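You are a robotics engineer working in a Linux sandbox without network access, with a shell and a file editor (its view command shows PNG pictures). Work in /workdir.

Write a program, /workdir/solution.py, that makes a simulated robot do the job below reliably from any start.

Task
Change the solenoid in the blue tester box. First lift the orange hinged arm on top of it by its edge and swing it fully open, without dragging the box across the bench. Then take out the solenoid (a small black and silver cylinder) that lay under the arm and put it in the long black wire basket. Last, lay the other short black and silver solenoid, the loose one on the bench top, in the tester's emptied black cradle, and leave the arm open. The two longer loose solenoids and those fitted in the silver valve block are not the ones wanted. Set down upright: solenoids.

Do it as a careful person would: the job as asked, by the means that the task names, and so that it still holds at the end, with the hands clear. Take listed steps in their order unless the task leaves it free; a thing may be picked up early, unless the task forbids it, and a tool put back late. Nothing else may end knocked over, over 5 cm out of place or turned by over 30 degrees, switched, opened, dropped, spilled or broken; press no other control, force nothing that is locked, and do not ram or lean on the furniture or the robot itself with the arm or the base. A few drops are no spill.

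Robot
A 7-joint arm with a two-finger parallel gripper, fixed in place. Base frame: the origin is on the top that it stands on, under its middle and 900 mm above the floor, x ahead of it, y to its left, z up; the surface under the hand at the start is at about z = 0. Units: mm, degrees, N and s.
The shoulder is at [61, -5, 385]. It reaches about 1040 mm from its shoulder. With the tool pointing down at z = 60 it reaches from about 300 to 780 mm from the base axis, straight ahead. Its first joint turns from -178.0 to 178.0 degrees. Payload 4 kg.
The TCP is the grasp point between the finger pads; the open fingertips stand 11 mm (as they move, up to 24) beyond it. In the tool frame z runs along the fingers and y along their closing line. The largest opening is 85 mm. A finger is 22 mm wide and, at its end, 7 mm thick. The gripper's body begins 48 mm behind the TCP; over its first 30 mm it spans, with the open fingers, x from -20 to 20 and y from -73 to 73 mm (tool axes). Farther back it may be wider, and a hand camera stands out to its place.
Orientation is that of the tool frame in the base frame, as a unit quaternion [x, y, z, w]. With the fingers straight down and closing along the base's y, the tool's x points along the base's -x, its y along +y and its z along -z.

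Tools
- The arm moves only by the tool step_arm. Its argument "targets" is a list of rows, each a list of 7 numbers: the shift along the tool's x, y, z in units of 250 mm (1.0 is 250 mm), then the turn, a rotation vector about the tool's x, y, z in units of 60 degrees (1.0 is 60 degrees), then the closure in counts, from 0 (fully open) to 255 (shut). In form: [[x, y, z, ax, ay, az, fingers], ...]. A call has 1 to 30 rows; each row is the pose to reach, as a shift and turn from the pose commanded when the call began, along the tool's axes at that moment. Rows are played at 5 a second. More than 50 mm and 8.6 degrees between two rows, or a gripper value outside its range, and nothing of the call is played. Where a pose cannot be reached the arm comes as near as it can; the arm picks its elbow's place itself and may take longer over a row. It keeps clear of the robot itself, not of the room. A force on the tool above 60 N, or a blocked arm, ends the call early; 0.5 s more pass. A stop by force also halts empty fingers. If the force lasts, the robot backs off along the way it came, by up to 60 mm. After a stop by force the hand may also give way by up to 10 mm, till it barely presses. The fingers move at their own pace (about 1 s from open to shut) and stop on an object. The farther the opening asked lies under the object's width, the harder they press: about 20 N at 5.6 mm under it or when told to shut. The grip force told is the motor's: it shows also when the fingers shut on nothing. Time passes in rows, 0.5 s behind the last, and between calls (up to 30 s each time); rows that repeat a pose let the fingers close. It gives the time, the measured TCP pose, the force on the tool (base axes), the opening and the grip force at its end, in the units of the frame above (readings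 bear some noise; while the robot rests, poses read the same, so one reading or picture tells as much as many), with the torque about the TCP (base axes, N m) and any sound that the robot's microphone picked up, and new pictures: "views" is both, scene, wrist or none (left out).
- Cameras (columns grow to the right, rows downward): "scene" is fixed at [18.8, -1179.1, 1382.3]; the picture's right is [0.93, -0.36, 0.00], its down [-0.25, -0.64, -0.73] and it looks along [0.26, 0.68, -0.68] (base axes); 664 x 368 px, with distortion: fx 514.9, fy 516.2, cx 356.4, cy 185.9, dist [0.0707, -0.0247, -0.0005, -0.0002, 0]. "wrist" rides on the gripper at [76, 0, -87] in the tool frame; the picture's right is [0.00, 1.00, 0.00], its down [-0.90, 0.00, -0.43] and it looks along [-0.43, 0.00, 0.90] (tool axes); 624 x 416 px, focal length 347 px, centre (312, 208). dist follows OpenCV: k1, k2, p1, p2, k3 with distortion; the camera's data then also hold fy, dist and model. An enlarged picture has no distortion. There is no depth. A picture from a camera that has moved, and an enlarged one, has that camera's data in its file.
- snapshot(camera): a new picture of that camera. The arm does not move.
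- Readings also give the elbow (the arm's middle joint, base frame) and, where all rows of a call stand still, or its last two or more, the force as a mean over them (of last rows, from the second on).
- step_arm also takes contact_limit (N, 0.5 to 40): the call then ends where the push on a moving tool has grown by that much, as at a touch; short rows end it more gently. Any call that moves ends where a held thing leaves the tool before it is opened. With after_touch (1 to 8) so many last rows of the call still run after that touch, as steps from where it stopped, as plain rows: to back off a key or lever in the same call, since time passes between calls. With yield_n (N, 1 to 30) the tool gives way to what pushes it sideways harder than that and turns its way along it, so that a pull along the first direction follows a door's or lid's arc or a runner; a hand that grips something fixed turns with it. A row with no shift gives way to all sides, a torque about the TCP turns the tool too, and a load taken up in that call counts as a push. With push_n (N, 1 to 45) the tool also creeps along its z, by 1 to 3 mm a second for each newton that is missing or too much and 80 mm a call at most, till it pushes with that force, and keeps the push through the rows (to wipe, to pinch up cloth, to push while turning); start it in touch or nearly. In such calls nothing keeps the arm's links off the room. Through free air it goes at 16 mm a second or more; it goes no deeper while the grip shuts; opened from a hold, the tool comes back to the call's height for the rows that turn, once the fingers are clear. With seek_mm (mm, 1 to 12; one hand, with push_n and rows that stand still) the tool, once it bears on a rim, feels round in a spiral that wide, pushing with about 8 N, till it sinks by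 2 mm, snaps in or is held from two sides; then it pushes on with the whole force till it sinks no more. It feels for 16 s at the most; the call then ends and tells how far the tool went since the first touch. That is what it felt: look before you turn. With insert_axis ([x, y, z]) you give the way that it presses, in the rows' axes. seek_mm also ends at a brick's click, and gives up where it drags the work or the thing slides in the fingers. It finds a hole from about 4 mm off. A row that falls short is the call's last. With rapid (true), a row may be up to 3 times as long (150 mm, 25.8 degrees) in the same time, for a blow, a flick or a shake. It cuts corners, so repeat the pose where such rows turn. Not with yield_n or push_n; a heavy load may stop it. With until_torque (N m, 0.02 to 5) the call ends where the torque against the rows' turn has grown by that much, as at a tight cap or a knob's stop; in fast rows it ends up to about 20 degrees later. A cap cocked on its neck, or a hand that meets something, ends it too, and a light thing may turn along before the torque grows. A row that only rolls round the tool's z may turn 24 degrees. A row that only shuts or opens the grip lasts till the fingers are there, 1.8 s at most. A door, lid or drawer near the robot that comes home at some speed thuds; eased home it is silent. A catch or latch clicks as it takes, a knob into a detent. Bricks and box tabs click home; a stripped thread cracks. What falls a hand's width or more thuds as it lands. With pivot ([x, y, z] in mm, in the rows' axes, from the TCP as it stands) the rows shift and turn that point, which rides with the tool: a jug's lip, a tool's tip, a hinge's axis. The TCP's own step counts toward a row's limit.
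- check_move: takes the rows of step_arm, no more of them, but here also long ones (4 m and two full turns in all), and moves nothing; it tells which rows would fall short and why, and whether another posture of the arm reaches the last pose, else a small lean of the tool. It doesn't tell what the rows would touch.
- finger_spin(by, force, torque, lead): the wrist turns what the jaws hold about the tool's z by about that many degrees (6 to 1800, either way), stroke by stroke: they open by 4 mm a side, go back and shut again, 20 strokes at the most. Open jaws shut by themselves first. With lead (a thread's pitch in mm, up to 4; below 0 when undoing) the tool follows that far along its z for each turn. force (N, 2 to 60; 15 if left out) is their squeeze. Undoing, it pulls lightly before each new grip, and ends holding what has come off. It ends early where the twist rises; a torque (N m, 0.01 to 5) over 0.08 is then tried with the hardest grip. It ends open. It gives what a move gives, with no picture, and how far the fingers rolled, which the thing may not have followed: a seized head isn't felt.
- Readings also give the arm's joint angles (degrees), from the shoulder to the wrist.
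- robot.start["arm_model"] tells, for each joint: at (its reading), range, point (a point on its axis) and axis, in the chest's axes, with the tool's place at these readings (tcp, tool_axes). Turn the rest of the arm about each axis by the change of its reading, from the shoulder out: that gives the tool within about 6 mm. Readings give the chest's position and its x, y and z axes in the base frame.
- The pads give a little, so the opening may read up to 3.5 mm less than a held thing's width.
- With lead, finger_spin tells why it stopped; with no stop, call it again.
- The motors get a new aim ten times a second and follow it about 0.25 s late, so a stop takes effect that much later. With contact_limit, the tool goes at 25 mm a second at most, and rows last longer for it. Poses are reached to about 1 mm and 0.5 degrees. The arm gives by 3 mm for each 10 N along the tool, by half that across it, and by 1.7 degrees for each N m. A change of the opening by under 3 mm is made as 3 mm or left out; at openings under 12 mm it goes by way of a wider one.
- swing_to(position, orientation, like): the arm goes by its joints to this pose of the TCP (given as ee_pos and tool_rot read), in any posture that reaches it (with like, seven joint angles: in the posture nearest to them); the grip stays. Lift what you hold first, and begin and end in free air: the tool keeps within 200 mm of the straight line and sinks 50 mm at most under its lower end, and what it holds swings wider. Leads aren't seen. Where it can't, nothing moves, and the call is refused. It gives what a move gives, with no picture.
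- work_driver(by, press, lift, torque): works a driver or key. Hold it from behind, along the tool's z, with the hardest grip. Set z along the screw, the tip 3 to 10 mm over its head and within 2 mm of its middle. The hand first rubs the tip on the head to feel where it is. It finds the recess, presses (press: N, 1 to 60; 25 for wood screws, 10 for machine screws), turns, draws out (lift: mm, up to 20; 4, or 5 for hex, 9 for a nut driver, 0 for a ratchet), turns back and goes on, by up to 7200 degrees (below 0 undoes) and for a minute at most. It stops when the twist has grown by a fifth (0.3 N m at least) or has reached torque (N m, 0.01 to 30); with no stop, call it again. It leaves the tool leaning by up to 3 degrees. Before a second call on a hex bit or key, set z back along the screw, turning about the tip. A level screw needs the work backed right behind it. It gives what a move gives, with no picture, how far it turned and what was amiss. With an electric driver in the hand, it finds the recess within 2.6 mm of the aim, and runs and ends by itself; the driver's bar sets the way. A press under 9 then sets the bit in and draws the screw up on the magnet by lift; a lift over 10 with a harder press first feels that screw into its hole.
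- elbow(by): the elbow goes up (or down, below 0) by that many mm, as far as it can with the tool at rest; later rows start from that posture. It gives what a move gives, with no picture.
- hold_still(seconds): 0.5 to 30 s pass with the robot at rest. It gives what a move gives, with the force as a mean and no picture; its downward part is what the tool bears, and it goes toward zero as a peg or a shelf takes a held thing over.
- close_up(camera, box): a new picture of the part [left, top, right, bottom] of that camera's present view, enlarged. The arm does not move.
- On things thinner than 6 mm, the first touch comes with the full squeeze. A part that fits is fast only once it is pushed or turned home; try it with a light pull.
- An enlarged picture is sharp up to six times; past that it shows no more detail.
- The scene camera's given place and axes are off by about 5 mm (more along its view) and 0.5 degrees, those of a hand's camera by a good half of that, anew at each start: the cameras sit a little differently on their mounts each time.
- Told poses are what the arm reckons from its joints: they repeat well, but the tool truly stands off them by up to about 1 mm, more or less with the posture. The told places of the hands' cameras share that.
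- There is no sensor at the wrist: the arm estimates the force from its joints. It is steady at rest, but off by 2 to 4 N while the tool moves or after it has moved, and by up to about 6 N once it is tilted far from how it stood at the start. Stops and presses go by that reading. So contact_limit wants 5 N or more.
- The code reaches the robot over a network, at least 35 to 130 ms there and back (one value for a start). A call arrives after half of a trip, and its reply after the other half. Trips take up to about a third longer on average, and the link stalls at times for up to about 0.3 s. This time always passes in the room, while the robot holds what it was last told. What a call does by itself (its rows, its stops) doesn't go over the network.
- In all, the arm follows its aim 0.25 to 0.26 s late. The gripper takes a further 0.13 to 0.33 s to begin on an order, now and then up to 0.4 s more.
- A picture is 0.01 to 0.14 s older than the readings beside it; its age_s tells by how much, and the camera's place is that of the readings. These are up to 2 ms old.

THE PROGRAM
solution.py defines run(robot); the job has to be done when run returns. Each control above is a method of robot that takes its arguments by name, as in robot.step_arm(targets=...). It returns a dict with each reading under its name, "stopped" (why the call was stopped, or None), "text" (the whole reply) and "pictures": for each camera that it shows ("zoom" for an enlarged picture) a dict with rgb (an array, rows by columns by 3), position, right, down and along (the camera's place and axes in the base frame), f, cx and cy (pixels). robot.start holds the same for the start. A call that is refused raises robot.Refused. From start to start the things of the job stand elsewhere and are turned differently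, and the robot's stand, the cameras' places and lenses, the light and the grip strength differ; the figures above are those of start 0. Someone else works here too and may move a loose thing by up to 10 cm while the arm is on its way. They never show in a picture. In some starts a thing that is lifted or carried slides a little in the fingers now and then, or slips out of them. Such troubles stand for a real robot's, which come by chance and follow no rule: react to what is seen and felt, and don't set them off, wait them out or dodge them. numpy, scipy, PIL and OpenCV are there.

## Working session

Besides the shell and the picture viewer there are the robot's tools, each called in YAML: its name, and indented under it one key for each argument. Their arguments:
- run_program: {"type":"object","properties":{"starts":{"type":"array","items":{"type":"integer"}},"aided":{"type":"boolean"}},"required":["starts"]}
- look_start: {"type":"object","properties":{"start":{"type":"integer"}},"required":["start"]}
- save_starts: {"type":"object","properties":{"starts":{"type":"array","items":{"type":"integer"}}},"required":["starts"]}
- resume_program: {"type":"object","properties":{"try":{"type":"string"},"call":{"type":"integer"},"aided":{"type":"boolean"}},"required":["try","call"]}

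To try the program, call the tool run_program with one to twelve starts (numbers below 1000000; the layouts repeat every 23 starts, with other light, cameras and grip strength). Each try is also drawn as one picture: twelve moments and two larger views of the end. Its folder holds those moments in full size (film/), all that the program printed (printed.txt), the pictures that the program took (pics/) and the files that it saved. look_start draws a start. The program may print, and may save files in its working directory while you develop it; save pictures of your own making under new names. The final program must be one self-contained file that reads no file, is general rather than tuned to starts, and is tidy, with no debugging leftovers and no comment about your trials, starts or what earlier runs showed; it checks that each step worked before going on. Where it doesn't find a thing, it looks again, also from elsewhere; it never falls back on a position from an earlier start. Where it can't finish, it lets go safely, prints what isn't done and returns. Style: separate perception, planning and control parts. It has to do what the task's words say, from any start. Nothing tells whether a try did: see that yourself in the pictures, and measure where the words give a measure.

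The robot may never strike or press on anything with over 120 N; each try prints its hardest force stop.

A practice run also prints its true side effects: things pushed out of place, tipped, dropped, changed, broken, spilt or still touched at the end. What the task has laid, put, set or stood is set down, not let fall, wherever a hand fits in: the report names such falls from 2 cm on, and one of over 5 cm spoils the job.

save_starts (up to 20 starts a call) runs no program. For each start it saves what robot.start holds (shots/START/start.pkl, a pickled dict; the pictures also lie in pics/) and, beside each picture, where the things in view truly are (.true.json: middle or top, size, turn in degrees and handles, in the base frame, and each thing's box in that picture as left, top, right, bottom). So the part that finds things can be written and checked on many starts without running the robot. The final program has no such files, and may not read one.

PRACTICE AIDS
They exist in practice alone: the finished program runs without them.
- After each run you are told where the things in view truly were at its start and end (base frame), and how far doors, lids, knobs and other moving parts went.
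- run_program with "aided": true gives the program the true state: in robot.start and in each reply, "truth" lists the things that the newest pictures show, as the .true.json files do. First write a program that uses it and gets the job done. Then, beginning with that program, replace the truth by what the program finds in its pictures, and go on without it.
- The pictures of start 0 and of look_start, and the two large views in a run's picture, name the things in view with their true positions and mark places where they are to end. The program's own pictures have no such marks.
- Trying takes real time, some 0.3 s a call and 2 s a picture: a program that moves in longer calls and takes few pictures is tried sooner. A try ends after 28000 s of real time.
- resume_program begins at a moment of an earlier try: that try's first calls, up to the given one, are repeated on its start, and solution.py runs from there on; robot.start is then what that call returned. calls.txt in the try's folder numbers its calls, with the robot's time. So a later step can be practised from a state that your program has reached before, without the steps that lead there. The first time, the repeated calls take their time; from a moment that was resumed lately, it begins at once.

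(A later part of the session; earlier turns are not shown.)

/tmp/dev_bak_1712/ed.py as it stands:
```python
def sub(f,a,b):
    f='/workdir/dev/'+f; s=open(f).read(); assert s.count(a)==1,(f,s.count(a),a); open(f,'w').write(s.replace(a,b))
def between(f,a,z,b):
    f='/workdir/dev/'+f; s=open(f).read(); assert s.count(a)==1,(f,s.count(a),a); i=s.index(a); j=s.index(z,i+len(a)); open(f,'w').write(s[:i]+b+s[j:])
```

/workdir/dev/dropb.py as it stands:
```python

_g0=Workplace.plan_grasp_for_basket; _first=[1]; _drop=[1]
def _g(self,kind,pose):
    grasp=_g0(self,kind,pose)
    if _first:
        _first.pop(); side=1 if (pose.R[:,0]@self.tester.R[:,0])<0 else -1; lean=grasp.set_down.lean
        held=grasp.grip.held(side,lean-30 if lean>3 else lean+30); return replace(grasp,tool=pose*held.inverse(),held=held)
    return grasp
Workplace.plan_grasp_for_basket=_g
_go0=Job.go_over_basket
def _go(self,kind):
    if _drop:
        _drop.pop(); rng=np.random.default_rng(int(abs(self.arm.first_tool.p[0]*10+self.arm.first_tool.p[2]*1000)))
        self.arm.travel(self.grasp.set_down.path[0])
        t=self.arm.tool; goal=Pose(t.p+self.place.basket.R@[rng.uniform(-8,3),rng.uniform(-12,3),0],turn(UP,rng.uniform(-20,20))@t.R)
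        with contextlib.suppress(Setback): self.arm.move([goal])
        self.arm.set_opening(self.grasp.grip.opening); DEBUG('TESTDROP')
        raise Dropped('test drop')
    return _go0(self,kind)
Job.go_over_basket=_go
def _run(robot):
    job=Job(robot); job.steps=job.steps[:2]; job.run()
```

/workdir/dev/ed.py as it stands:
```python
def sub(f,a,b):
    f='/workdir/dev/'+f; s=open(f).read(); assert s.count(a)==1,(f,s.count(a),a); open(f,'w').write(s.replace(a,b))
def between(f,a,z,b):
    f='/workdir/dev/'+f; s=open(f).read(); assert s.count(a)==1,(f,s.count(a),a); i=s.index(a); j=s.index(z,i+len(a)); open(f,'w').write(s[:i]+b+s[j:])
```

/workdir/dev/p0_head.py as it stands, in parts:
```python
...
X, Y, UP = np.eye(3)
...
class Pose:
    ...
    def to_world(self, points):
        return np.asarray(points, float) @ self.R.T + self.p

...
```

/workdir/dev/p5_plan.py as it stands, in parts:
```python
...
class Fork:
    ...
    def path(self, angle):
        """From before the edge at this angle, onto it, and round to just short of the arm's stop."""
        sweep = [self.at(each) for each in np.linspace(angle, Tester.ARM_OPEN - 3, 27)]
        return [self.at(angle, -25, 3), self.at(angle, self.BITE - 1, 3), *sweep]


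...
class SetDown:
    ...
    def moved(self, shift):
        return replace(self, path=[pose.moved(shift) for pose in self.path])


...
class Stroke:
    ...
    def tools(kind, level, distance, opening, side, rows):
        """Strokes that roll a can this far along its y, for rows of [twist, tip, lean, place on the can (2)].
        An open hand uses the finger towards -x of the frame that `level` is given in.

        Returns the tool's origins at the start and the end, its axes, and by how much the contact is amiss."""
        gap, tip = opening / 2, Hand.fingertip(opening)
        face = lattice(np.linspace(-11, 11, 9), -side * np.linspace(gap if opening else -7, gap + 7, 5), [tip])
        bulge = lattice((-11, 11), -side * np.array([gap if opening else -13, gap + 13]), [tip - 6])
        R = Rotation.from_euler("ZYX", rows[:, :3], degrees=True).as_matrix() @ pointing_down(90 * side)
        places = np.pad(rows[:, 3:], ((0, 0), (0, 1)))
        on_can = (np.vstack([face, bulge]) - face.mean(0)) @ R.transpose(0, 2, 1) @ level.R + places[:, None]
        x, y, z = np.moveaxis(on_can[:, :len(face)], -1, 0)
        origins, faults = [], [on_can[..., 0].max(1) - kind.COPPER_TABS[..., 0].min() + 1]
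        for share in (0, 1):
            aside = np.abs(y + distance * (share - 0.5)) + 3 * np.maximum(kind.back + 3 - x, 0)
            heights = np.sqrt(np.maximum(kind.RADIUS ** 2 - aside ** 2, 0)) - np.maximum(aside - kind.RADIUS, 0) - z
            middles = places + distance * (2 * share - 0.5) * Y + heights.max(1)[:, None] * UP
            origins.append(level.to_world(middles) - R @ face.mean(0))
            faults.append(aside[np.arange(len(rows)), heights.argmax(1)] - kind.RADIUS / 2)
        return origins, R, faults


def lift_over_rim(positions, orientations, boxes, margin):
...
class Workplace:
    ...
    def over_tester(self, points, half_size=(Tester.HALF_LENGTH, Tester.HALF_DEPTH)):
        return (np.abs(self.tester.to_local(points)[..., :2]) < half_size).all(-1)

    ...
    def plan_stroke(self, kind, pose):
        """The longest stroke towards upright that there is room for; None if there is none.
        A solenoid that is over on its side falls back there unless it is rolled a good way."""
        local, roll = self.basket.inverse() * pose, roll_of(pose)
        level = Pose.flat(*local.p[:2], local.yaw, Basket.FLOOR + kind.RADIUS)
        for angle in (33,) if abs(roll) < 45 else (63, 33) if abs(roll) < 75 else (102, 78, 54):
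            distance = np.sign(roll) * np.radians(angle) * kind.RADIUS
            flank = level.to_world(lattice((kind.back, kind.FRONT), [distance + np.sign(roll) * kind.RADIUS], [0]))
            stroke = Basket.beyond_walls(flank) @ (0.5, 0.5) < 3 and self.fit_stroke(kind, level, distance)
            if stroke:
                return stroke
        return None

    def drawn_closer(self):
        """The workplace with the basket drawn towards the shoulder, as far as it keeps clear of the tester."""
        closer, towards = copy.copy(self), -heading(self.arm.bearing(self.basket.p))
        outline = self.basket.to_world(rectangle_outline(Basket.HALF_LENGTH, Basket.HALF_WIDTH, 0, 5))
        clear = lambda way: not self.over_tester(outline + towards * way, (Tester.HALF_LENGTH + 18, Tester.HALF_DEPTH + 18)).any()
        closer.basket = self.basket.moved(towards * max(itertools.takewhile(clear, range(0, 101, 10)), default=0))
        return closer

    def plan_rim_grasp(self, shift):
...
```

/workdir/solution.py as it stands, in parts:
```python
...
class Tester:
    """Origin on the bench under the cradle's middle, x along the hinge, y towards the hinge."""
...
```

```bash
cd /workdir/dev; ls -d /workdir/runs/05* ; N=40 python t87.py $(basename $(ls -d /workdir/runs/05* | tail -1))
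```

```text
/workdir/runs/050_start178
== 050_start178
T [-127.   12.   15.] yaw -33 tilt 108
 fit [-126.    8.   18.] yaw -33 p-1 r-101 s38
   plan left-54 op85 [-5.7, -12.4, 24.5, -15.2, 9.2] ex 36.7
   grasp inf None None
   plan left-54 op60 [-0.7, 1.1, 14.9, -16.4, 11.2] ex 0.42
   grip 4.10 22.8
T [-203.  -47.   15.] yaw -34 tilt 108
T [-204.  -48.   15.] yaw -34 tilt 108
   slid [-99.4 10.8 0.0] 0.56 [-0.1 -1.2 -0.7]
 fit [-203.  -52.   17.] yaw -32 p2 r-86 s41
   plan left-54 op60 [-0.5, 0.4, 11.8, -16.1, 8.3] ex 0.68
   stroke short 0.32 [-3.9 -1.9 1.4] 59.9
   pressed [1.2 -0.2 -1.6] [-3.9 -1.3 4.4]
T [-211.  -58.   18.] yaw -34 tilt 54
   pressed [-0.1 0.5 -1.4] [-2.5 0.4 8.6]
T [-203.  -47.   15.] yaw -33 tilt 108
 fit [-202.  -51.   17.] yaw -32 p1 r-85 s39
   plan left-54 op60 [-0.4, -0.1, 11.8, -16.1, 8.0] ex 0.54
   stroke short 0.64 [-2.6 -0.2 1.4] 59.9
   pressed [-0.1 0.3 -1.3] [-2.5 -0.1 4.1]
T [-210.  -57.   18.] yaw -33 tilt 58
   pressed [1.5 0.6 -1.2] [-0.2 1.1 7.2]
T [-203.  -47.   15.] yaw -33 tilt 108
 fit [-202.  -50.   17.] yaw -32 p1 r-84 s39
   plan left-78 op60 [-1.8, 1.6, 16.0, -16.0, 8.1] ex 3.89
   stroke short 0.76 [-1.8 0.3 1.8] 59.9
   pressed [1.1 -0.0 -1.8] [-1.8 0.7 4.5]
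T [-213.  -62.   19.] yaw -33 tilt 31
   pressed [1.8 -0.9 0.0] [3.2 0.2 5.9]
T [-215.  -63.   19.] yaw -33 tilt 30
 fit [-213.  -66.   16.] yaw -32 p1 r-30 s43
   plan left-33 op60 [-0.2, 2.6, 13.3, -16.4, 13.5] ex 2.26
   stroke short 0.38 [-0.9 -0.2 2.1] 59.9
   pressed [1.1 0.7 -1.8] [-3.7 -0.4 4.4]
T [-222.  -75.   19.] yaw -33 tilt 30
   pressed [-0.5 -0.8 -3.4] [-0.2 -0.5 3.7]
 fit [-221.  -79.   17.] yaw -32 p-0 r-31 s47
   plan left-33 op85 [-6.5, 0.5, 4.3, -15.0, 9.5] ex 5.64
   grasp inf None None
T [-222.  -69.   19.] yaw -34 tilt 30
```

```bash
cd /workdir/dev; grep -v "^  stroke " /workdir/runs/050_start178/debug.txt | tail -42 | cut -c1-150; ls /workdir/runs/050_start178/pics | grep png | tr '\n' ' '; cat lg.py | head -40
```

```text
basket fit [869.2 -88.0 0.0] -46.0 1.03 0.79
  #24 t=None close_up wrist
fit wrist old 35 [791.9 8.4 16.8] -77.4 2.44 -86.2 41.0
stroke short 0.32 [-3.9 -1.9 1.4] 59.9
pressed [1.2 -0.2 -1.6] [-3.9 -1.3 4.4]
   truth spare [782.0 10.0 18.0] -79.0 tilt 54 [-1.0 37.0]
pressed [-0.1 0.5 -1.4] [-2.5 0.4 8.6]
   truth spare [795.0 12.0 15.0] -78.0 tilt 108 [-1.0 31.0]
  #37 t=None close_up wrist
fit wrist old 35 [792.8 8.6 17.1] -77.3 1.25 -84.9 39.2
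stroke short 0.64 [-2.6 -0.2 1.4] 59.9
pressed [-0.1 0.3 -1.3] [-2.5 -0.1 4.1]
   truth spare [784.0 10.0 18.0] -78.0 tilt 58 [0.0 36.0]
pressed [1.5 0.6 -1.2] [-0.2 1.1 7.2]
   truth spare [796.0 12.0 15.0] -78.0 tilt 108 [-1.0 31.0]
  #51 t=None close_up wrist
fit wrist old 35 [793.9 8.8 16.7] -77.0 0.92 -83.9 39.0
stroke short 0.76 [-1.8 0.3 1.8] 59.9
pressed [1.1 -0.0 -1.8] [-1.8 0.7 4.5]
   truth spare [778.0 9.0 19.0] -78.0 tilt 31 [0.0 39.0]
pressed [1.8 -0.9 0.0] [3.2 0.2 5.9]
   truth spare [776.0 9.0 19.0] -78.0 tilt 30 [0.0 38.0]
lag [792.2 -9.4 188.1] [795.1 -8.9 194.0] [0.7 63.8 22.1 44.0 -36.1 68.0 -118.1] [-1.1 -1.5 -1.0]
  #65 t=None close_up wrist
fit wrist old 35 [775.0 6.1 16.5] -77.9 0.57 -29.9 42.8
stroke short 0.38 [-0.9 -0.2 2.1] 59.9
pressed [1.1 0.7 -1.8] [-3.7 -0.4 4.4]
   truth spare [762.0 6.0 19.0] -78.0 tilt 30 [0.0 38.0]
pressed [-0.5 -0.8 -3.4] [-0.2 -0.5 3.7]
  #79 t=None close_up wrist
fit wrist old 35 [760.2 2.5 16.7] -77.7 -0.30 -30.6 46.9
grasp inf None None
   truth spare [766.0 10.0 19.0] -79.0 tilt 30 [0.0 38.0]
grip 4.10 22.7
   truth spare [857.0 1.0 19.0] -79.0 tilt 30 [0.0 38.0]
   truth spare [864.0 -1.0 19.0] -79.0 tilt 30 [0.0 38.0]
slid [100.4 -11.2 0.0] 1.02 [-3.2 -0.3 1.9]
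  #89 t=None snapshot wrist
basket fit [968.6 -98.7 0.0] -45.6 1.01 0.82
  #93 t=None close_up wrist
fit wrist old 35 [863.1 -4.3 17.5] -78.6 -0.31 -30.7 43.1
grasp inf None None
078_zoom.png 079_scene.png 082_scene.png 084_wrist.png 088_zoom.png 101_wrist.png 107_zoom.png 123_zoom.png 140_zoom.png 156_zoom.png 172_zoom.png 184_wrist.png 188_zoom.png import pickle,sys,glob,warnings,time,json
warnings.simplefilter('ignore')
DEBUG=lambda *a: None
exec(''.join(open('/workdir/dev/'+f).read() for f in ('p0_head.py','p1_view.py','p2_tester.py','p3_basket.py','p4_sol.py','p5_plan.py')))
np.set_printoptions(suppress=True,linewidth=200,precision=1)
class Log:
    def __init__(s,run):
        s.name=run; s.L=pickle.load(open(f'/workdir/runs/{run}/log.pkl','rb')); s.err=np.zeros(6); s.calls={}; s.msgs={}; T={}; last=0
        for l in s.L:
            if 'msg' in l:
                m=l['msg']; s.msgs.setdefault(last,[]).append(m)
                if m.startswith('tester ['):
                    p=m.replace('[',' ').replace(']',' ').split(); s.tester=Pose.flat(*map(float,p[1:4])); s.err=np.array(list(map(float,p[4:10])))
            else:
                T={**T,**{t['name']:t for t in l['o'].get('truth') or []}}; l['T']=T; s.calls[l['n']]=l; last=l['n']
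    WB=True
    def balance(s,c):
        if not hasattr(s,'_b'):
            s._b={k:WhiteBalance(dict(rgb=cv2.imdecode(p['rgb'],1))) for k,p in s.calls[0]['pics'].items()}
            if 'scene' not in s._b: s._b={k:WhiteBalance(p) for k,p in pickle.load(open('/workdir/shots/%s/start.pkl'%s.name.split('start')[1],'rb'))['pictures'].items()}
        return s._b[c]
    def tool(s,n): o=s.calls[n]['o']; return Pose(np.array(o['ee_pos']),Rotation.from_quat(o['tool_rot']).as_matrix())
    def view(s,n):
        l=s.calls[n]; p=dict(list(l['pics'].values())[0]); p['rgb']=cv2.imdecode(p['rgb'],1)
        if s.WB: p=s.balance(l['kw'].get('camera'))(p)
        if l['kw'].get('camera')!='wrist': return View(p)
        k=max(k for k in s.calls if k<=n and 'ee_pos' in s.calls[k]['o'])
        return View(p,s.err,[s.tool(k).to_world(corners(b)) for b in Hand.fingers(s.calls[k]['o']['grip_width'])])
    def find(s,prefix): return [(n,m) for n,ms in s.msgs.items() for m in ms if m.startswith(prefix)]
def draw(v,pose,kind,txt='',im=None):
    im=np.ascontiguousarray(v.rgb[:,:,::-1]) if im is None else im
    if pose is not None:
      A=np.linspace(0,2*np.pi,25)
      for x,r in ((kind.back,12),(kind.FRONT,12),(kind.tip,5.2)):
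        cv2.polylines(im,[(v.project(pose.to_world(np.c_[A*0+x,r*np.cos(A),r*np.sin(A)]))*16).astype(np.int32)],False,(0,255,0),1,16,4)
      for s in (-1,1): cv2.polylines(im,[(v.project(pose.to_world([[-5,s*4.1-1.6,19.2],[2.7,s*4.1-1.6,19.2],[2.7,s*4.1+1.6,19.2],[-5,s*4.1+1.6,19.2]]))*16).astype(np.int32)],True,(255,0,0),1,16,4)
    cv2.putText(im,txt,(4,22),0,.7,(0,255,255),2); return im
def mont(ims,cols,sc):
    ims=[cv2.resize(i,None,fx=sc,fy=sc,interpolation=cv2.INTER_AREA) for i in ims]
    h=max(i.shape[0] for i in ims); w=max(i.shape[1] for i in ims)
```

```bash
cd /workdir/dev; python lg.py 3 0.6 050_start178:24,51,65,79,93,89
```

```text
(no output)
```

View /workdir/m.png

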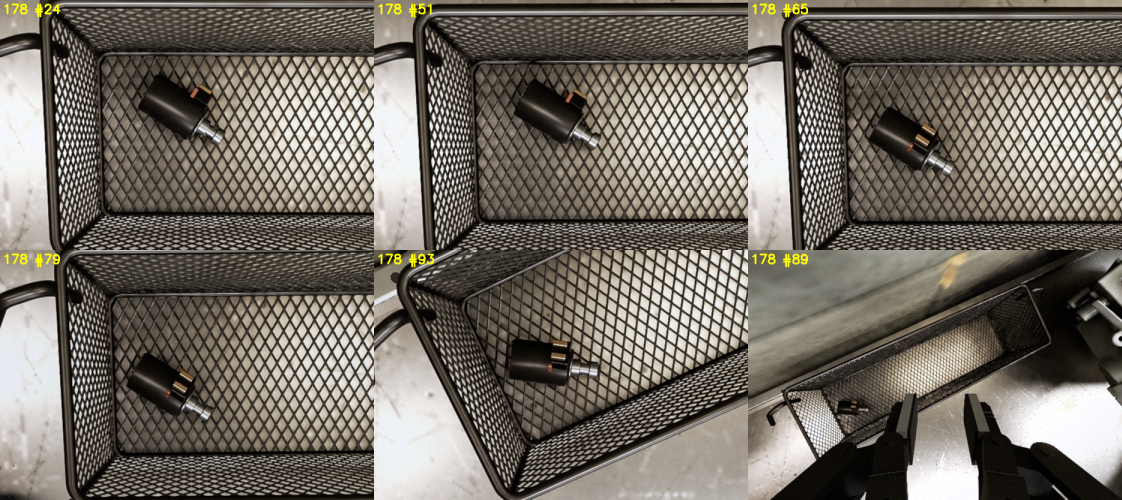

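```bash
cd /workdir/dev; export OMP_NUM_THREADS=1 OPENBLAS_NUM_THREADS=1; cp p5_plan.py bak/p5_050.py; cat > /tmp/e1.py <<'EOF'
import sys; sys.path.insert(0,'/workdir/dev')
from ed import *
between('p5_plan.py','''        for share in (0, 1):
            aside =''','''        return origins, R, faults''','''        for share in (0, 1):
            ahead = np.sign(distance) * (y + distance * (share - 0.5))
            aside = np.abs(ahead) + 3 * np.maximum(kind.back + 3 - x, 0)
            heights = np.sqrt(np.maximum(kind.RADIUS ** 2 - aside ** 2, 0)) - np.maximum(aside - kind.RADIUS, 0) - z
            middles = places + distance * (2 * share - 0.5) * Y + heights.max(1)[:, None] * UP
            origins.append(level.to_world(middles) - R @ face.mean(0))
            contact = np.arange(len(rows)), heights.argmax(1)
            faults += [aside[contact] - kind.RADIUS / 2, -0.4 * ahead.max(1)]  # touched from behind, the can is dragged
''')
sub('p5_plan.py',"(102, 78, 54)","(102, 78, 68)")
EOF
python /tmp/e1.py; time python t86.py
```

```text
118.63639831542969 [array([26, 40,  3]), array([ 3, 58,  8])] [100.  70. 100. 100.  40. 100. 100.  80. 100. 100. 100. 100.  80. 100. 100.  70. 100. 100. 100.  90.  60.  40. 100.] [1. 1. 1. 1. 1. 1. 0. 1. 1. 1. 1. 1. 1. 1. 1. 1. 1. 1. 1. 0. 1. 1. 1.]
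[   1. -145.    9.   -7.  105.    0.    0.  105.   70.    1.]
[   4. -140.  -17.  -10.   90.    0.    0.   90.   40.    1.]
[  21. -147.    6.   28.  -90.    0.    0.  -90.   40.    1.]
real	1m59.296s
user	3m49.266s
sys	0m0.136s
```

```bash
cd /workdir/dev; N=30 python t87.py 048_start12 048_start0 048_start2 048_start5 048_start7 048_start10 048_start15 045_start184 | cut -c1-90
```

```text
== 048_start12
   SETBACK test drop
 fit [-81. -14.  25.] yaw 126 p-5 r153 s8
 fit [48. 11. 17.] yaw 4 p-0 r-30 s47
   plan left0 op0 [0.2, -11.3, 10.2, -22.0, -3.3] ex 0.22
   stroke short 0.92 [0.1 -0.5 0.2] 0.00
   pressed [0.3 0.4 1.8] [-0.8 -0.8 5.1]
T [46.  5. 19.] yaw 4 tilt 0
 fit [49.  6. 17.] yaw 4 p-1 r-1 s43
== 048_start0
   SETBACK test drop
 fit [-81. -21.  24.] yaw 36 p4 r-165 s16
 fit [-111.  -34.   17.] yaw -175 p-1 r92 s48
   grasp 274.0 35.2 [-9.9 6.4 -93.4]
   grasp 274.0 35.2 [-9.9 6.4 -93.4]
T [-107.  -31.   16.] yaw -176 tilt 90
   grip 34.4 17.0
T [-103.  -20.   15.] yaw -172 tilt 108
   stop stopped in row 8: the held thing left the tool; the commande [703
   SETBACK the solenoid slipped out of the fingers
 fit [-104.  -22.   17.] yaw -173 p5 r91 s41
   plan left30 op0 [-0.1, 0.0, -8.2, -24.4, -10.5] ex 0.08
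   stroke short 0.17 [-0.2 -0.3 0.2] 0.00
   pressed [0.2 0.3 0.7] [0.1 0.2 1.2]
T [-104.  -31.   17.] yaw 178 tilt 84
T [-104.  -30.   16.] yaw 178 tilt 90
 fit [-106.  -33.   18.] yaw 178 p-2 r92 s50
   grasp 255.1 35.2 [-9.5 3.8 -99.4]
   grasp 255.1 35.2 [-9.5 3.8 -99.4]
   grip 34.0 19.7
T [-52. -14.  22.] yaw 174 tilt 158
   stop stopped in row 15: the held thing left the tool; the command [704
   SETBACK the solenoid slipped out of the fingers
T [-50. -13.  20.] yaw 174 tilt 163
 fit [-79. -52.  20.] yaw 89 p7 r160 s8
 fit [-379.  320.   20.] yaw 52 p18 r157 s18
 fit [-50. -13.  17.] yaw 173 p-1 r2 s29
== 048_start2
   SETBACK test drop
 fit [-60.  -4.  17.] yaw 130 p3 r82 s19
 fit [-448. -154.   98.] yaw -94 p-8 r146 s27
 fit [-462.   -6.   20.] yaw 140 p6 r172 s17
 fit [-54. -26.  24.] yaw -151 p-14 r179 s28
 fit [-41.  98.  19.] yaw -9 p-7 r-146 s20
   plan left150 op0 [-0.3, -21.2, 1.4, -24.8, -5.7] ex 0.23
   stroke short 0.48 [-1.1 1.0 -2.1] 0.00
   pressed [1.2 0.2 3.4] [-2.9 0.3 0.2]
T [-52. -29.  20.] yaw -152 tilt 146
T [-52. -29.  16.] yaw -161 tilt 96
 fit [-54. -33.  18.] yaw -161 p-3 r91 s44
   grasp inf None None
== 048_start5
   SETBACK test drop
 fit [-95.  10.  24.] yaw -59 p5 r176 s16
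 fit [-5. -9. 17.] yaw 101 p-0 r101 s31
   plan left60 op60 [-0.0, -30.8, -4.2, -20.2, -1.7] ex 2.2
   stroke short 0.60 [-1.4 -0.3 0.1] 59.6
   pressed [0.4 0.9 1.6] [-1.2 -0.3 2.2]
T [ -9. -13.  17.] yaw 100 tilt 79
T [ -2. -12.  15.] yaw 99 tilt 108
 fit [-4. -9. 16.] yaw 97 p1 r87 s35
   plan left60 op0 [0.5, -25.1, -4.8, -20.6, -4.7] ex 0.3
   stroke short 0.52 [-1.1 -0.7 0.1] 0.00
   pressed [0.4 -0.2 0.6] [-0.5 -0.9 2.0]
T [ -8. -12.  17.] yaw 100 tilt 83
T [ -2. -11.  15.] yaw 100 tilt 108
 fit [-5. -9. 18.] yaw 101 p-3 r101 s31
   plan left60 op60 [0.0, -30.7, -4.0, -20.5, -2.1] ex 2.06
   stroke short 0.55 [0.2 0.1 1.0] 59.6
   pressed [-0.0 -0.1 0.9] [-0.5 -0.1 1.3]
T [-12. -13.  17.] yaw 99 tilt 70
T [-14. -14.  18.] yaw 99 tilt 60
 fit [-17. -11.  18.] yaw 99 p-2 r52 s35
   plan left30 op0 [0.0, -23.9, -6.0, -20.9, -2.3] ex 0.3
   stroke short 0.57 [-1.3 0.3 1.8] 0.00
   pressed [0.9 -0.4 1.0] [-1.0 0.4 2.1]
T [-20. -14.  19.] yaw 99 tilt 38
T [-23. -15.  19.] yaw 99 tilt 30
 fit [-24. -12.  17.] yaw 100 p-1 r32 s40
   plan left0 op0 [0.0, -24.8, -7.1, -20.9, -1.6] ex 0.32
   stroke short 0.34 [-1.7 -0.3 -0.4] 0.00
   pressed [0.6 -0.2 1.3] [-1.7 -0.3 1.3]
== 048_start7
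   SETBACK the solenoid slipped out of the fingers
 fit [-86. -12.  17.] yaw 1 p0 r-60 s48
   plan left0 op0 [-0.0, -3.7, -6.1, -21.1, 5.1] ex 0.1
   stroke short 0.61 [0.4 -0.5 0.6] 0.00
   pressed [0.1 -0.0 2.0] [0.1 -2.3 2.1]
T [-87. -22.  20.] yaw 2 tilt 6
T [-88. -23.  19.] yaw 2 tilt 0
 fit [-85. -24.  17.] yaw 2 p-1 r0 s49
== 048_start10
   SETBACK test drop
 fit [-85. -15.  17.] yaw -11 p-1 r-30 s49
   plan left0 op0 [-0.3, -3.4, -4.6, -21.5, 1.4] ex 0.08
   stroke short 0.87 [1.0 1.1 1.5] 0.00
   pressed [0.6 0.0 1.4] [-1.0 2.4 0.3]
T [-89. -21.  19.] yaw -12 tilt 1
 fit [-86. -22.  17.] yaw -11 p-1 r1 s52
== 048_start15
   SETBACK test drop
 fit [-74. -17.  25.] yaw 59 p-10 r-165 s9
 fit [-33.  16.  19.] yaw 159 p-2 r-90 s34
   plan left60 op0 [1.6, -15.0, 13.1, -26.9, -6.1] ex 0.55
   stroke short 0.55 [-0.6 -1.5 -1.8] 0.00
   pressed [0.3 0.3 1.8] [0.6 0.1 1.0]
T [-32.  18.  17.] yaw 162 tilt 80
T [-32.  16.  16.] yaw 161 tilt 90
 fit [-32.  19.  18.] yaw 161 p-3 r-91 s35
   plan left60 op0 [-3.8, -16.6, 13.1, -24.3, -3.1] ex 0.57
   stroke short 0.20 [0.5 -1.3 -0.3] 0.00
   pressed [0.4 -0.0 1.4] [-0.2 -2.1 0.1]
T [-31.  22.  17.] yaw 160 tilt 72
T [-34.  15.  15.] yaw 161 tilt 108
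 fit [-33.  17.  18.] yaw 162 p-2 r-90 s33
   plan left60 op60 [-1.7, -25.9, 10.8, -22.4, -2.4] ex 0.38
   stroke short 0.58 [-1.9 -0.9 -1.9] 60.1
   pressed [0.6 0.0 2.0] [-1.4 -1.6 0.8]
T [-31.  24.  16.] yaw 160 tilt 90
 fit [-30.  27.  17.] yaw 160 p0 r-90 s37
   plan left60 op60 [0.1, -22.5, 13.7, -21.8, 0.6] ex 0.36
   stroke short 0.45 [-2.1 0.4 -2.8] 60.1
   pressed [-0.8 0.7 1.3] [-2.4 2.1 1.6]
T [-27.  32.  18.] yaw 160 tilt 58
 fit [-26.  34.  18.] yaw 160 p-2 r-59 s40
   grasp 173.4 10.0 [5.5 -17.7 -157.7]
   grasp 173.4 10.0 [5.5 -17.7 -157.7]
T [-24.  31.  18.] yaw 161 tilt 60
   grip 10.0 28.0
 fit [-312. -241.   91.] yaw 11 p-1 r-0 s49
== 045_start184
T [-35. -28.  16.] yaw 30 tilt 90
 fit [-61. -13.  24.] yaw 122 p8 r179 s24
 fit [-34. -24.  17.] yaw 31 p-0 r84 s36
   plan left0 op0 [0.2, 0.2, -10.5, -24.9, 9.3] ex 0.11
   stroke short 1.30 [-1.1 -1.5 2.1] 0.00
   pressed [0.4 -0.5 1.8] [-3.0 -1.9 4.3]
T [-45. -11.  20.] yaw 31 tilt 7
T [-43. -13.  19.] yaw 32 tilt 0
 fit [-41. -11.  17.] yaw 33 p-0 r-0 s42
```

```bash
cd /workdir/dev; python build.py final; awk 'length>128{print FILENAME": "FNR": "length}' /workdir/solution.py; python -m pyflakes /workdir/solution.py 2>&1 | head; python - <<'EOF'
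import re,collections
s=open('/workdir/solution.py').read()
names=collections.Counter(re.findall(r'[A-Za-z_]\w*',s))
defs=re.findall(r'def (\w+)|class (\w+)',s)
print([a or b for a,b in defs if names[a or b]<2])
print([n for n in set(re.findall(r'\b[A-Z][A-Z_]{2,}\b',s)) if names[n]<2])
print([n for n in set(re.findall(r'self\.(\w+)',s)) if names[n]<2])
EOF
cat build.py; sed -n 1,231p p0_head.py
```

```text
2319 lines
/workdir/solution.py: 1574: 130
python3.13: No module named pyflakes
['__mul__', '__call__']
['INTER_LINEAR', 'BORDER_CONSTANT']
[]
import sys,re
src=''.join(open('/workdir/dev/'+f).read() for f in ('p0_head.py','p1_view.py','p2_tester.py','p3_basket.py','p4_sol.py','p5_plan.py','p6_control.py','p7_job.py'))
if 'final' in sys.argv: src=''.join(l for l in src.splitlines(True) if 'DEBUG' not in l)
else: src+=open('/workdir/dev/dbg.py').read()
for extra in sys.argv[1:]:
    if extra.endswith('.py'): src+=open('/workdir/dev/'+extra).read()
compile(src,'s','exec'); open('/workdir/solution.py','w').write(src); print(len(src.splitlines()),'lines')
"""Change the solenoid in the blue tester box.

The file has five parts: geometry and part shapes, perception, planning, control, and the job.
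Units are mm, degrees and N, in the robot's base frame unless a name says otherwise.
"""
import contextlib
import copy
import functools
import itertools
from dataclasses import dataclass, replace

import cv2
import numpy as np
from scipy.optimize import least_squares
from scipy.spatial.transform import Rotation

# ======================================================================================
# Geometry and part shapes
# ======================================================================================

X, Y, UP = np.eye(3)


def unit(vector):
    vector = np.asarray(vector, float)
    return vector / max(np.linalg.norm(vector), 1e-9)


def heading(degrees):
    return np.stack([np.cos(np.radians(degrees)), np.sin(np.radians(degrees)), np.zeros_like(degrees)], -1)


def azimuth(vector):
    return np.degrees(np.arctan2(vector[1], vector[0]))


def wrap(degrees, period=360.0):
    return (degrees + period / 2) % period - period / 2


def turn(axis, degrees):
    return Rotation.from_rotvec(unit(axis) * degrees, degrees=True).as_matrix()


def pointing_down(yaw):
    """Tool orientation with the fingers straight down and the tool's x along this heading."""
    return np.column_stack([heading(yaw), heading(yaw - 90), -UP])


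def angle_between(first, second):
    return np.degrees(Rotation.from_matrix(first.T @ second).magnitude())


def lattice(*axes):
    return np.stack(np.meshgrid(*axes, indexing="ij"), -1).reshape(-1, len(axes)).astype(float)


def disc(centre, radius, step):
    """Points that fill a level disc, from its middle outwards."""
    span = np.arange(-(radius // step), radius // step + 1) * step
    offsets = lattice(span, span, [0])
    distances = np.linalg.norm(offsets, axis=1)
    return centre + offsets[np.argsort(distances, kind="stable")[:(distances <= radius).sum()]]


def corners(box):
    """Of a box given as [low corner, high corner]."""
    return lattice(*np.transpose(box))


def mirrored(*boxes):
    """The boxes and their mirror images in y."""
    return np.vstack([boxes, np.sort(np.multiply(boxes, [1, -1, 1]), axis=1)])


@dataclass(frozen=True)
class Pose:
    """A frame: its origin p and its axes as the columns of R."""
    p: np.ndarray
    R: np.ndarray

    @staticmethod
    def flat(x, y, yaw, z=0.0):
        return Pose(np.array([x, y, z], float), turn(UP, yaw))

    @property
    def yaw(self):
        return azimuth(self.R[:, 0])

    def to_world(self, points):
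        return np.asarray(points, float) @ self.R.T + self.p

    def to_local(self, points):
        return (np.asarray(points, float) - self.p) @ self.R

    def __mul__(self, other):
        return Pose(self.to_world(other.p), self.R @ other.R)

    def inverse(self):
        return Pose(-self.p @ self.R, self.R.T)

    def moved(self, shift):
        return Pose(self.p + shift, self.R)

    def at_height(self, z):
        return Pose(np.array([self.p[0], self.p[1], z]), self.R)

    def turned(self, axis, degrees):
        """Turned about one of its own axes."""
        return Pose(self.p, self.R @ turn(axis, degrees))


WORLD = Pose.flat(0, 0, 0)


def is_near(first, second, mm, degrees):
    return np.linalg.norm(first.p - second.p) < mm and angle_between(first.R, second.R) < degrees


class Tester:
    """Origin on the bench under the cradle's middle, x along the hinge, y towards the hinge."""
    HALF_LENGTH, HALF_DEPTH, TOP = 110.0, 80.0, 75.0
    BASE_HALF_LENGTH, BASE_HALF_DEPTH, CRADLE_FLOOR = 55.0, 35.0, 79.0
    RAIL_HALF_LENGTH = 50.0
    HINGE = np.array([0.0, 65.0, 113.0])
    ARM_HALF_WIDTH, ARM_LENGTH, ARM_HALF_THICKNESS, ARM_BEVEL, ARM_OPEN = 45.0, 81.0, 3.0, 0.6, 106.0
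    KEEP_OUT = (((-1, 112), (-84, 83), 76), ((-1, 56), (-36, 36), 80),     # (|x|, y, top): the box, the cradle's base,
                ((-1, 51), (-21, -15), 87.5), ((-1, 51), (15, 21), 87.5),  # its rails,
                ((44, 58), (45, 83), 122),                                 # the hinge's brackets,
                ((78, 92), (13, 40), 108), ((58, 88), (40, 68), 116))      # the test leads

    @classmethod
    def arm_points(cls, points, angle):
        """Points of the arm (across, out from the hinge, above its mid-plane) at an opening angle."""
        return (np.asarray(points, float) * [1, -1, 1]) @ turn([-1, 0, 0], angle).T + cls.HINGE


class Basket:
    """Origin on the bench under its middle, x along it. Sizes are to the middle of its frame wires."""
    HALF_LENGTH, HALF_WIDTH, RIM, FLOOR_RING, WIRE = 180.5, 48.5, 139.0, 3.0, 2.5
    FLOOR = 4.5

    @classmethod
    def beyond_walls(cls, points):
        """How far points in its frame stick out through its walls; below 0 inside."""
        return (np.abs(points[..., :2]) - (cls.HALF_LENGTH, cls.HALF_WIDTH)).max(-1) + cls.WIRE


@dataclass(frozen=True)
class Solenoid:
    """Origin on the axis under the connector block, x towards the nozzle's tip, z towards the block.

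    It is upright when it lies with the block on top."""
    name: str
    back: float
    tip: float
    necks: tuple  # (from, to, radius) of the nozzle's narrow stretches
    RADIUS, FRONT, DISC_RADIUS, NOZZLE_RADIUS, BLOCK_LENGTH = 12.0, 6.6, 10.4, 5.2, 10.0
    BLOCK = np.array([(-5.0, -7.3, 9.2), (5.0, 7.3, 16.6)])
    GOLD_BARS = mirrored([(-4.8, 2.6, 16.6), (3.0, 5.6, 19.0)])
    COPPER_TABS = mirrored([(-5.9, 7.8, 7.9), (-4.1, 9.0, 13.9)])

    @property
    def length(self):
        return self.tip - self.back

    @property
    def middle(self):
        return np.array([(self.tip + self.back) / 2, 0.0, 0.0])

    def depth_below_origin(self, axes):
        """How far its lowest point lies under its origin, for each orientation."""
        up = axes[..., 2, :]
        rims = [radius * np.sqrt(np.maximum(1 - up[..., 0] ** 2, 0)) - x * up[..., 0]
                for x, radius in ((self.back, self.RADIUS), (self.FRONT - 1, self.RADIUS), (self.tip, self.NOZZLE_RADIUS))]
        connector = np.vstack([corners(box) for box in (self.BLOCK, *self.GOLD_BARS)])
        return np.maximum.reduce(rims + [(-up @ connector.T).max(-1)])


OLD = Solenoid("old solenoid", -28.6, 22.7, ((12.0, 18.0, 3.2),))
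NEW = Solenoid("new solenoid", -30.3, 24.2, ((9.5, 12.7, 3.6), (18.5, 21.7, 3.6)))


def roll_of(pose):
    """How far a lying solenoid is rolled about its axis from upright."""
    return np.degrees(np.arctan2(pose.R[2, 1], pose.R[2, 2]))


def pitch_of(pose):
    """How far its nozzle points down."""
    return np.degrees(np.arcsin(np.clip(-pose.R[2, 0], -1, 1)))


def tilt_of(pose):
    return np.degrees(np.arccos(np.clip(pose.R[2, 2], -1, 1)))


def stands_on_end(pose):
    return pitch_of(pose) < -65


class Hand:
    """The gripper and its camera in the tool frame."""
    WIDEST = 85.0
    FIELD_OF_VIEW = (0.85, 0.56)  # tangents of the half angles

    @staticmethod
    def fingertip(opening):
        """How far beyond the TCP the fingers end; they swing on links, so this grows as they shut."""
        return np.sqrt(57.15 ** 2 - (opening / 2 - 5.5) ** 2) - 32.6

    @staticmethod
    def counts(opening):
        return int(np.clip(round((85.3 - opening) / 0.335), 0, 255))

    @classmethod
    def fingers(cls, opening):
        """Boxes round the moving parts: (n, [low corner, high corner], 3)."""
        gap, tip = opening / 2, cls.fingertip(opening)
        return mirrored([(-11, gap, tip - 38), (11, gap + 7, tip)], [(-11, gap, tip - 45), (11, gap + 13, tip - 6)],
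                        [(-14, gap, -35), (14, gap + 27, tip - 33)], [(-20, 0, -82), (20, 63 + 0.12 * opening, -35)])

    @classmethod
    def boxes(cls, opening):
        palm, plug = [(-15, -42, -102), (15, 42, -50)], [(-54, -14, -121), (-31, 14, -84)]
        camera = [[(66, -13, -115), (98, 13, -84)], [(38, -5, -127), (72, 5, -111)], [(55, -5, -127), (72, 5, -104)]]
        wrist = [[(34, -46, -163), (78, 46, -139)], [(-46, -46, -260), (46, 46, -190)]]
        barrel = [[(-x, -y, -190), (x, y, -102)] for x, y in ((38, 13), (34, 24), (26, 33), (15, 38))]
        return np.vstack([cls.fingers(opening), [palm, plug, *camera, *wrist, *barrel]])
```

```bash
cd /workdir/dev; sed -n 1574p /workdir/solution.py; cat > /tmp/e1.py <<'EOF'
import sys; sys.path.insert(0,'/workdir/dev')
from ed import *
sub('p5_plan.py','''        clear = lambda way: not self.over_tester(outline + towards * way, (Tester.HALF_LENGTH + 18, Tester.HALF_DEPTH + 18)).any()
        closer.basket = self.basket.moved(towards * max(itertools.takewhile(clear, range(0, 101, 10)), default=0))
        return closer
''','''        for way in range(10, 101, 10):
            if self.over_tester(outline + towards * way, (Tester.HALF_LENGTH + 18, Tester.HALF_DEPTH + 18)).any():
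                break
            closer.basket = self.basket.moved(towards * way)
        return closer
''')
EOF
python /tmp/e1.py; python build.py dropb.py; cat dbg.py
```

```text
        clear = lambda way: not self.over_tester(outline + towards * way, (Tester.HALF_LENGTH + 18, Tester.HALF_DEPTH + 18)).any()
2400 lines


import pickle as _pk, time as _tm
_L=[]; _T={}
def _f(a):
    if isinstance(a,(float,np.floating)): return f'{a:.2f}' if abs(a)<10 else f'{a:.1f}'
    if isinstance(a,(np.ndarray,list)): return '['+' '.join(f'{x:.1f}' for x in np.ravel(a))+']'
    return str(a)
def DEBUG(*a):
    s=' '.join(_f(x) for x in a); _L.append(dict(msg=s)); open('debug.txt','a').write(s+'\n')
class _Spy:
    def __init__(s,r): s._r=r; s.start=r.start; s.Refused=r.Refused; s.n=0; s.keep('start',{},r.start)
    def keep(s,name,kw,o):
        _L.append(dict(name=name,n=s.n,kw=kw,o={k:v for k,v in o.items() if k!='pictures'},pics={k:{kk:(cv2.imencode('.png',vv)[1] if kk=='rgb' else vv) for kk,vv in p.items()} for k,p in (o.get('pictures') or {}).items()}))
        for t in o.get('truth') or []:
            if t['name'] in('spare solenoid','lock-up solenoid'):
                c=np.array(t['centre']); old=_T.get(t['name'])
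                if old is None or np.linalg.norm(old[0]-c)>1.5 or abs(old[1]-t['tilt'])>2: DEBUG('   truth',t['name'][:5],c,t['yaw'],'tilt',t['tilt'],t['foot_top_z']); _T[t['name']]=(c,t['tilt'])
    def __getattr__(s,name):
        def f(**kw):
            if s.n>900: raise SystemExit('call budget')
            o=getattr(s._r,name)(**kw); s.n+=1
            if name in('snapshot','close_up'): DEBUG(f'  #{s.n} t={o.get("time_s")}',name,kw['camera'])
            s.keep(name,kw,o); return o
        return f
_run=run
def run(robot):
    try: _run(_Spy(robot))
    finally: _pk.dump(_L,open('log.pkl','wb'))
```

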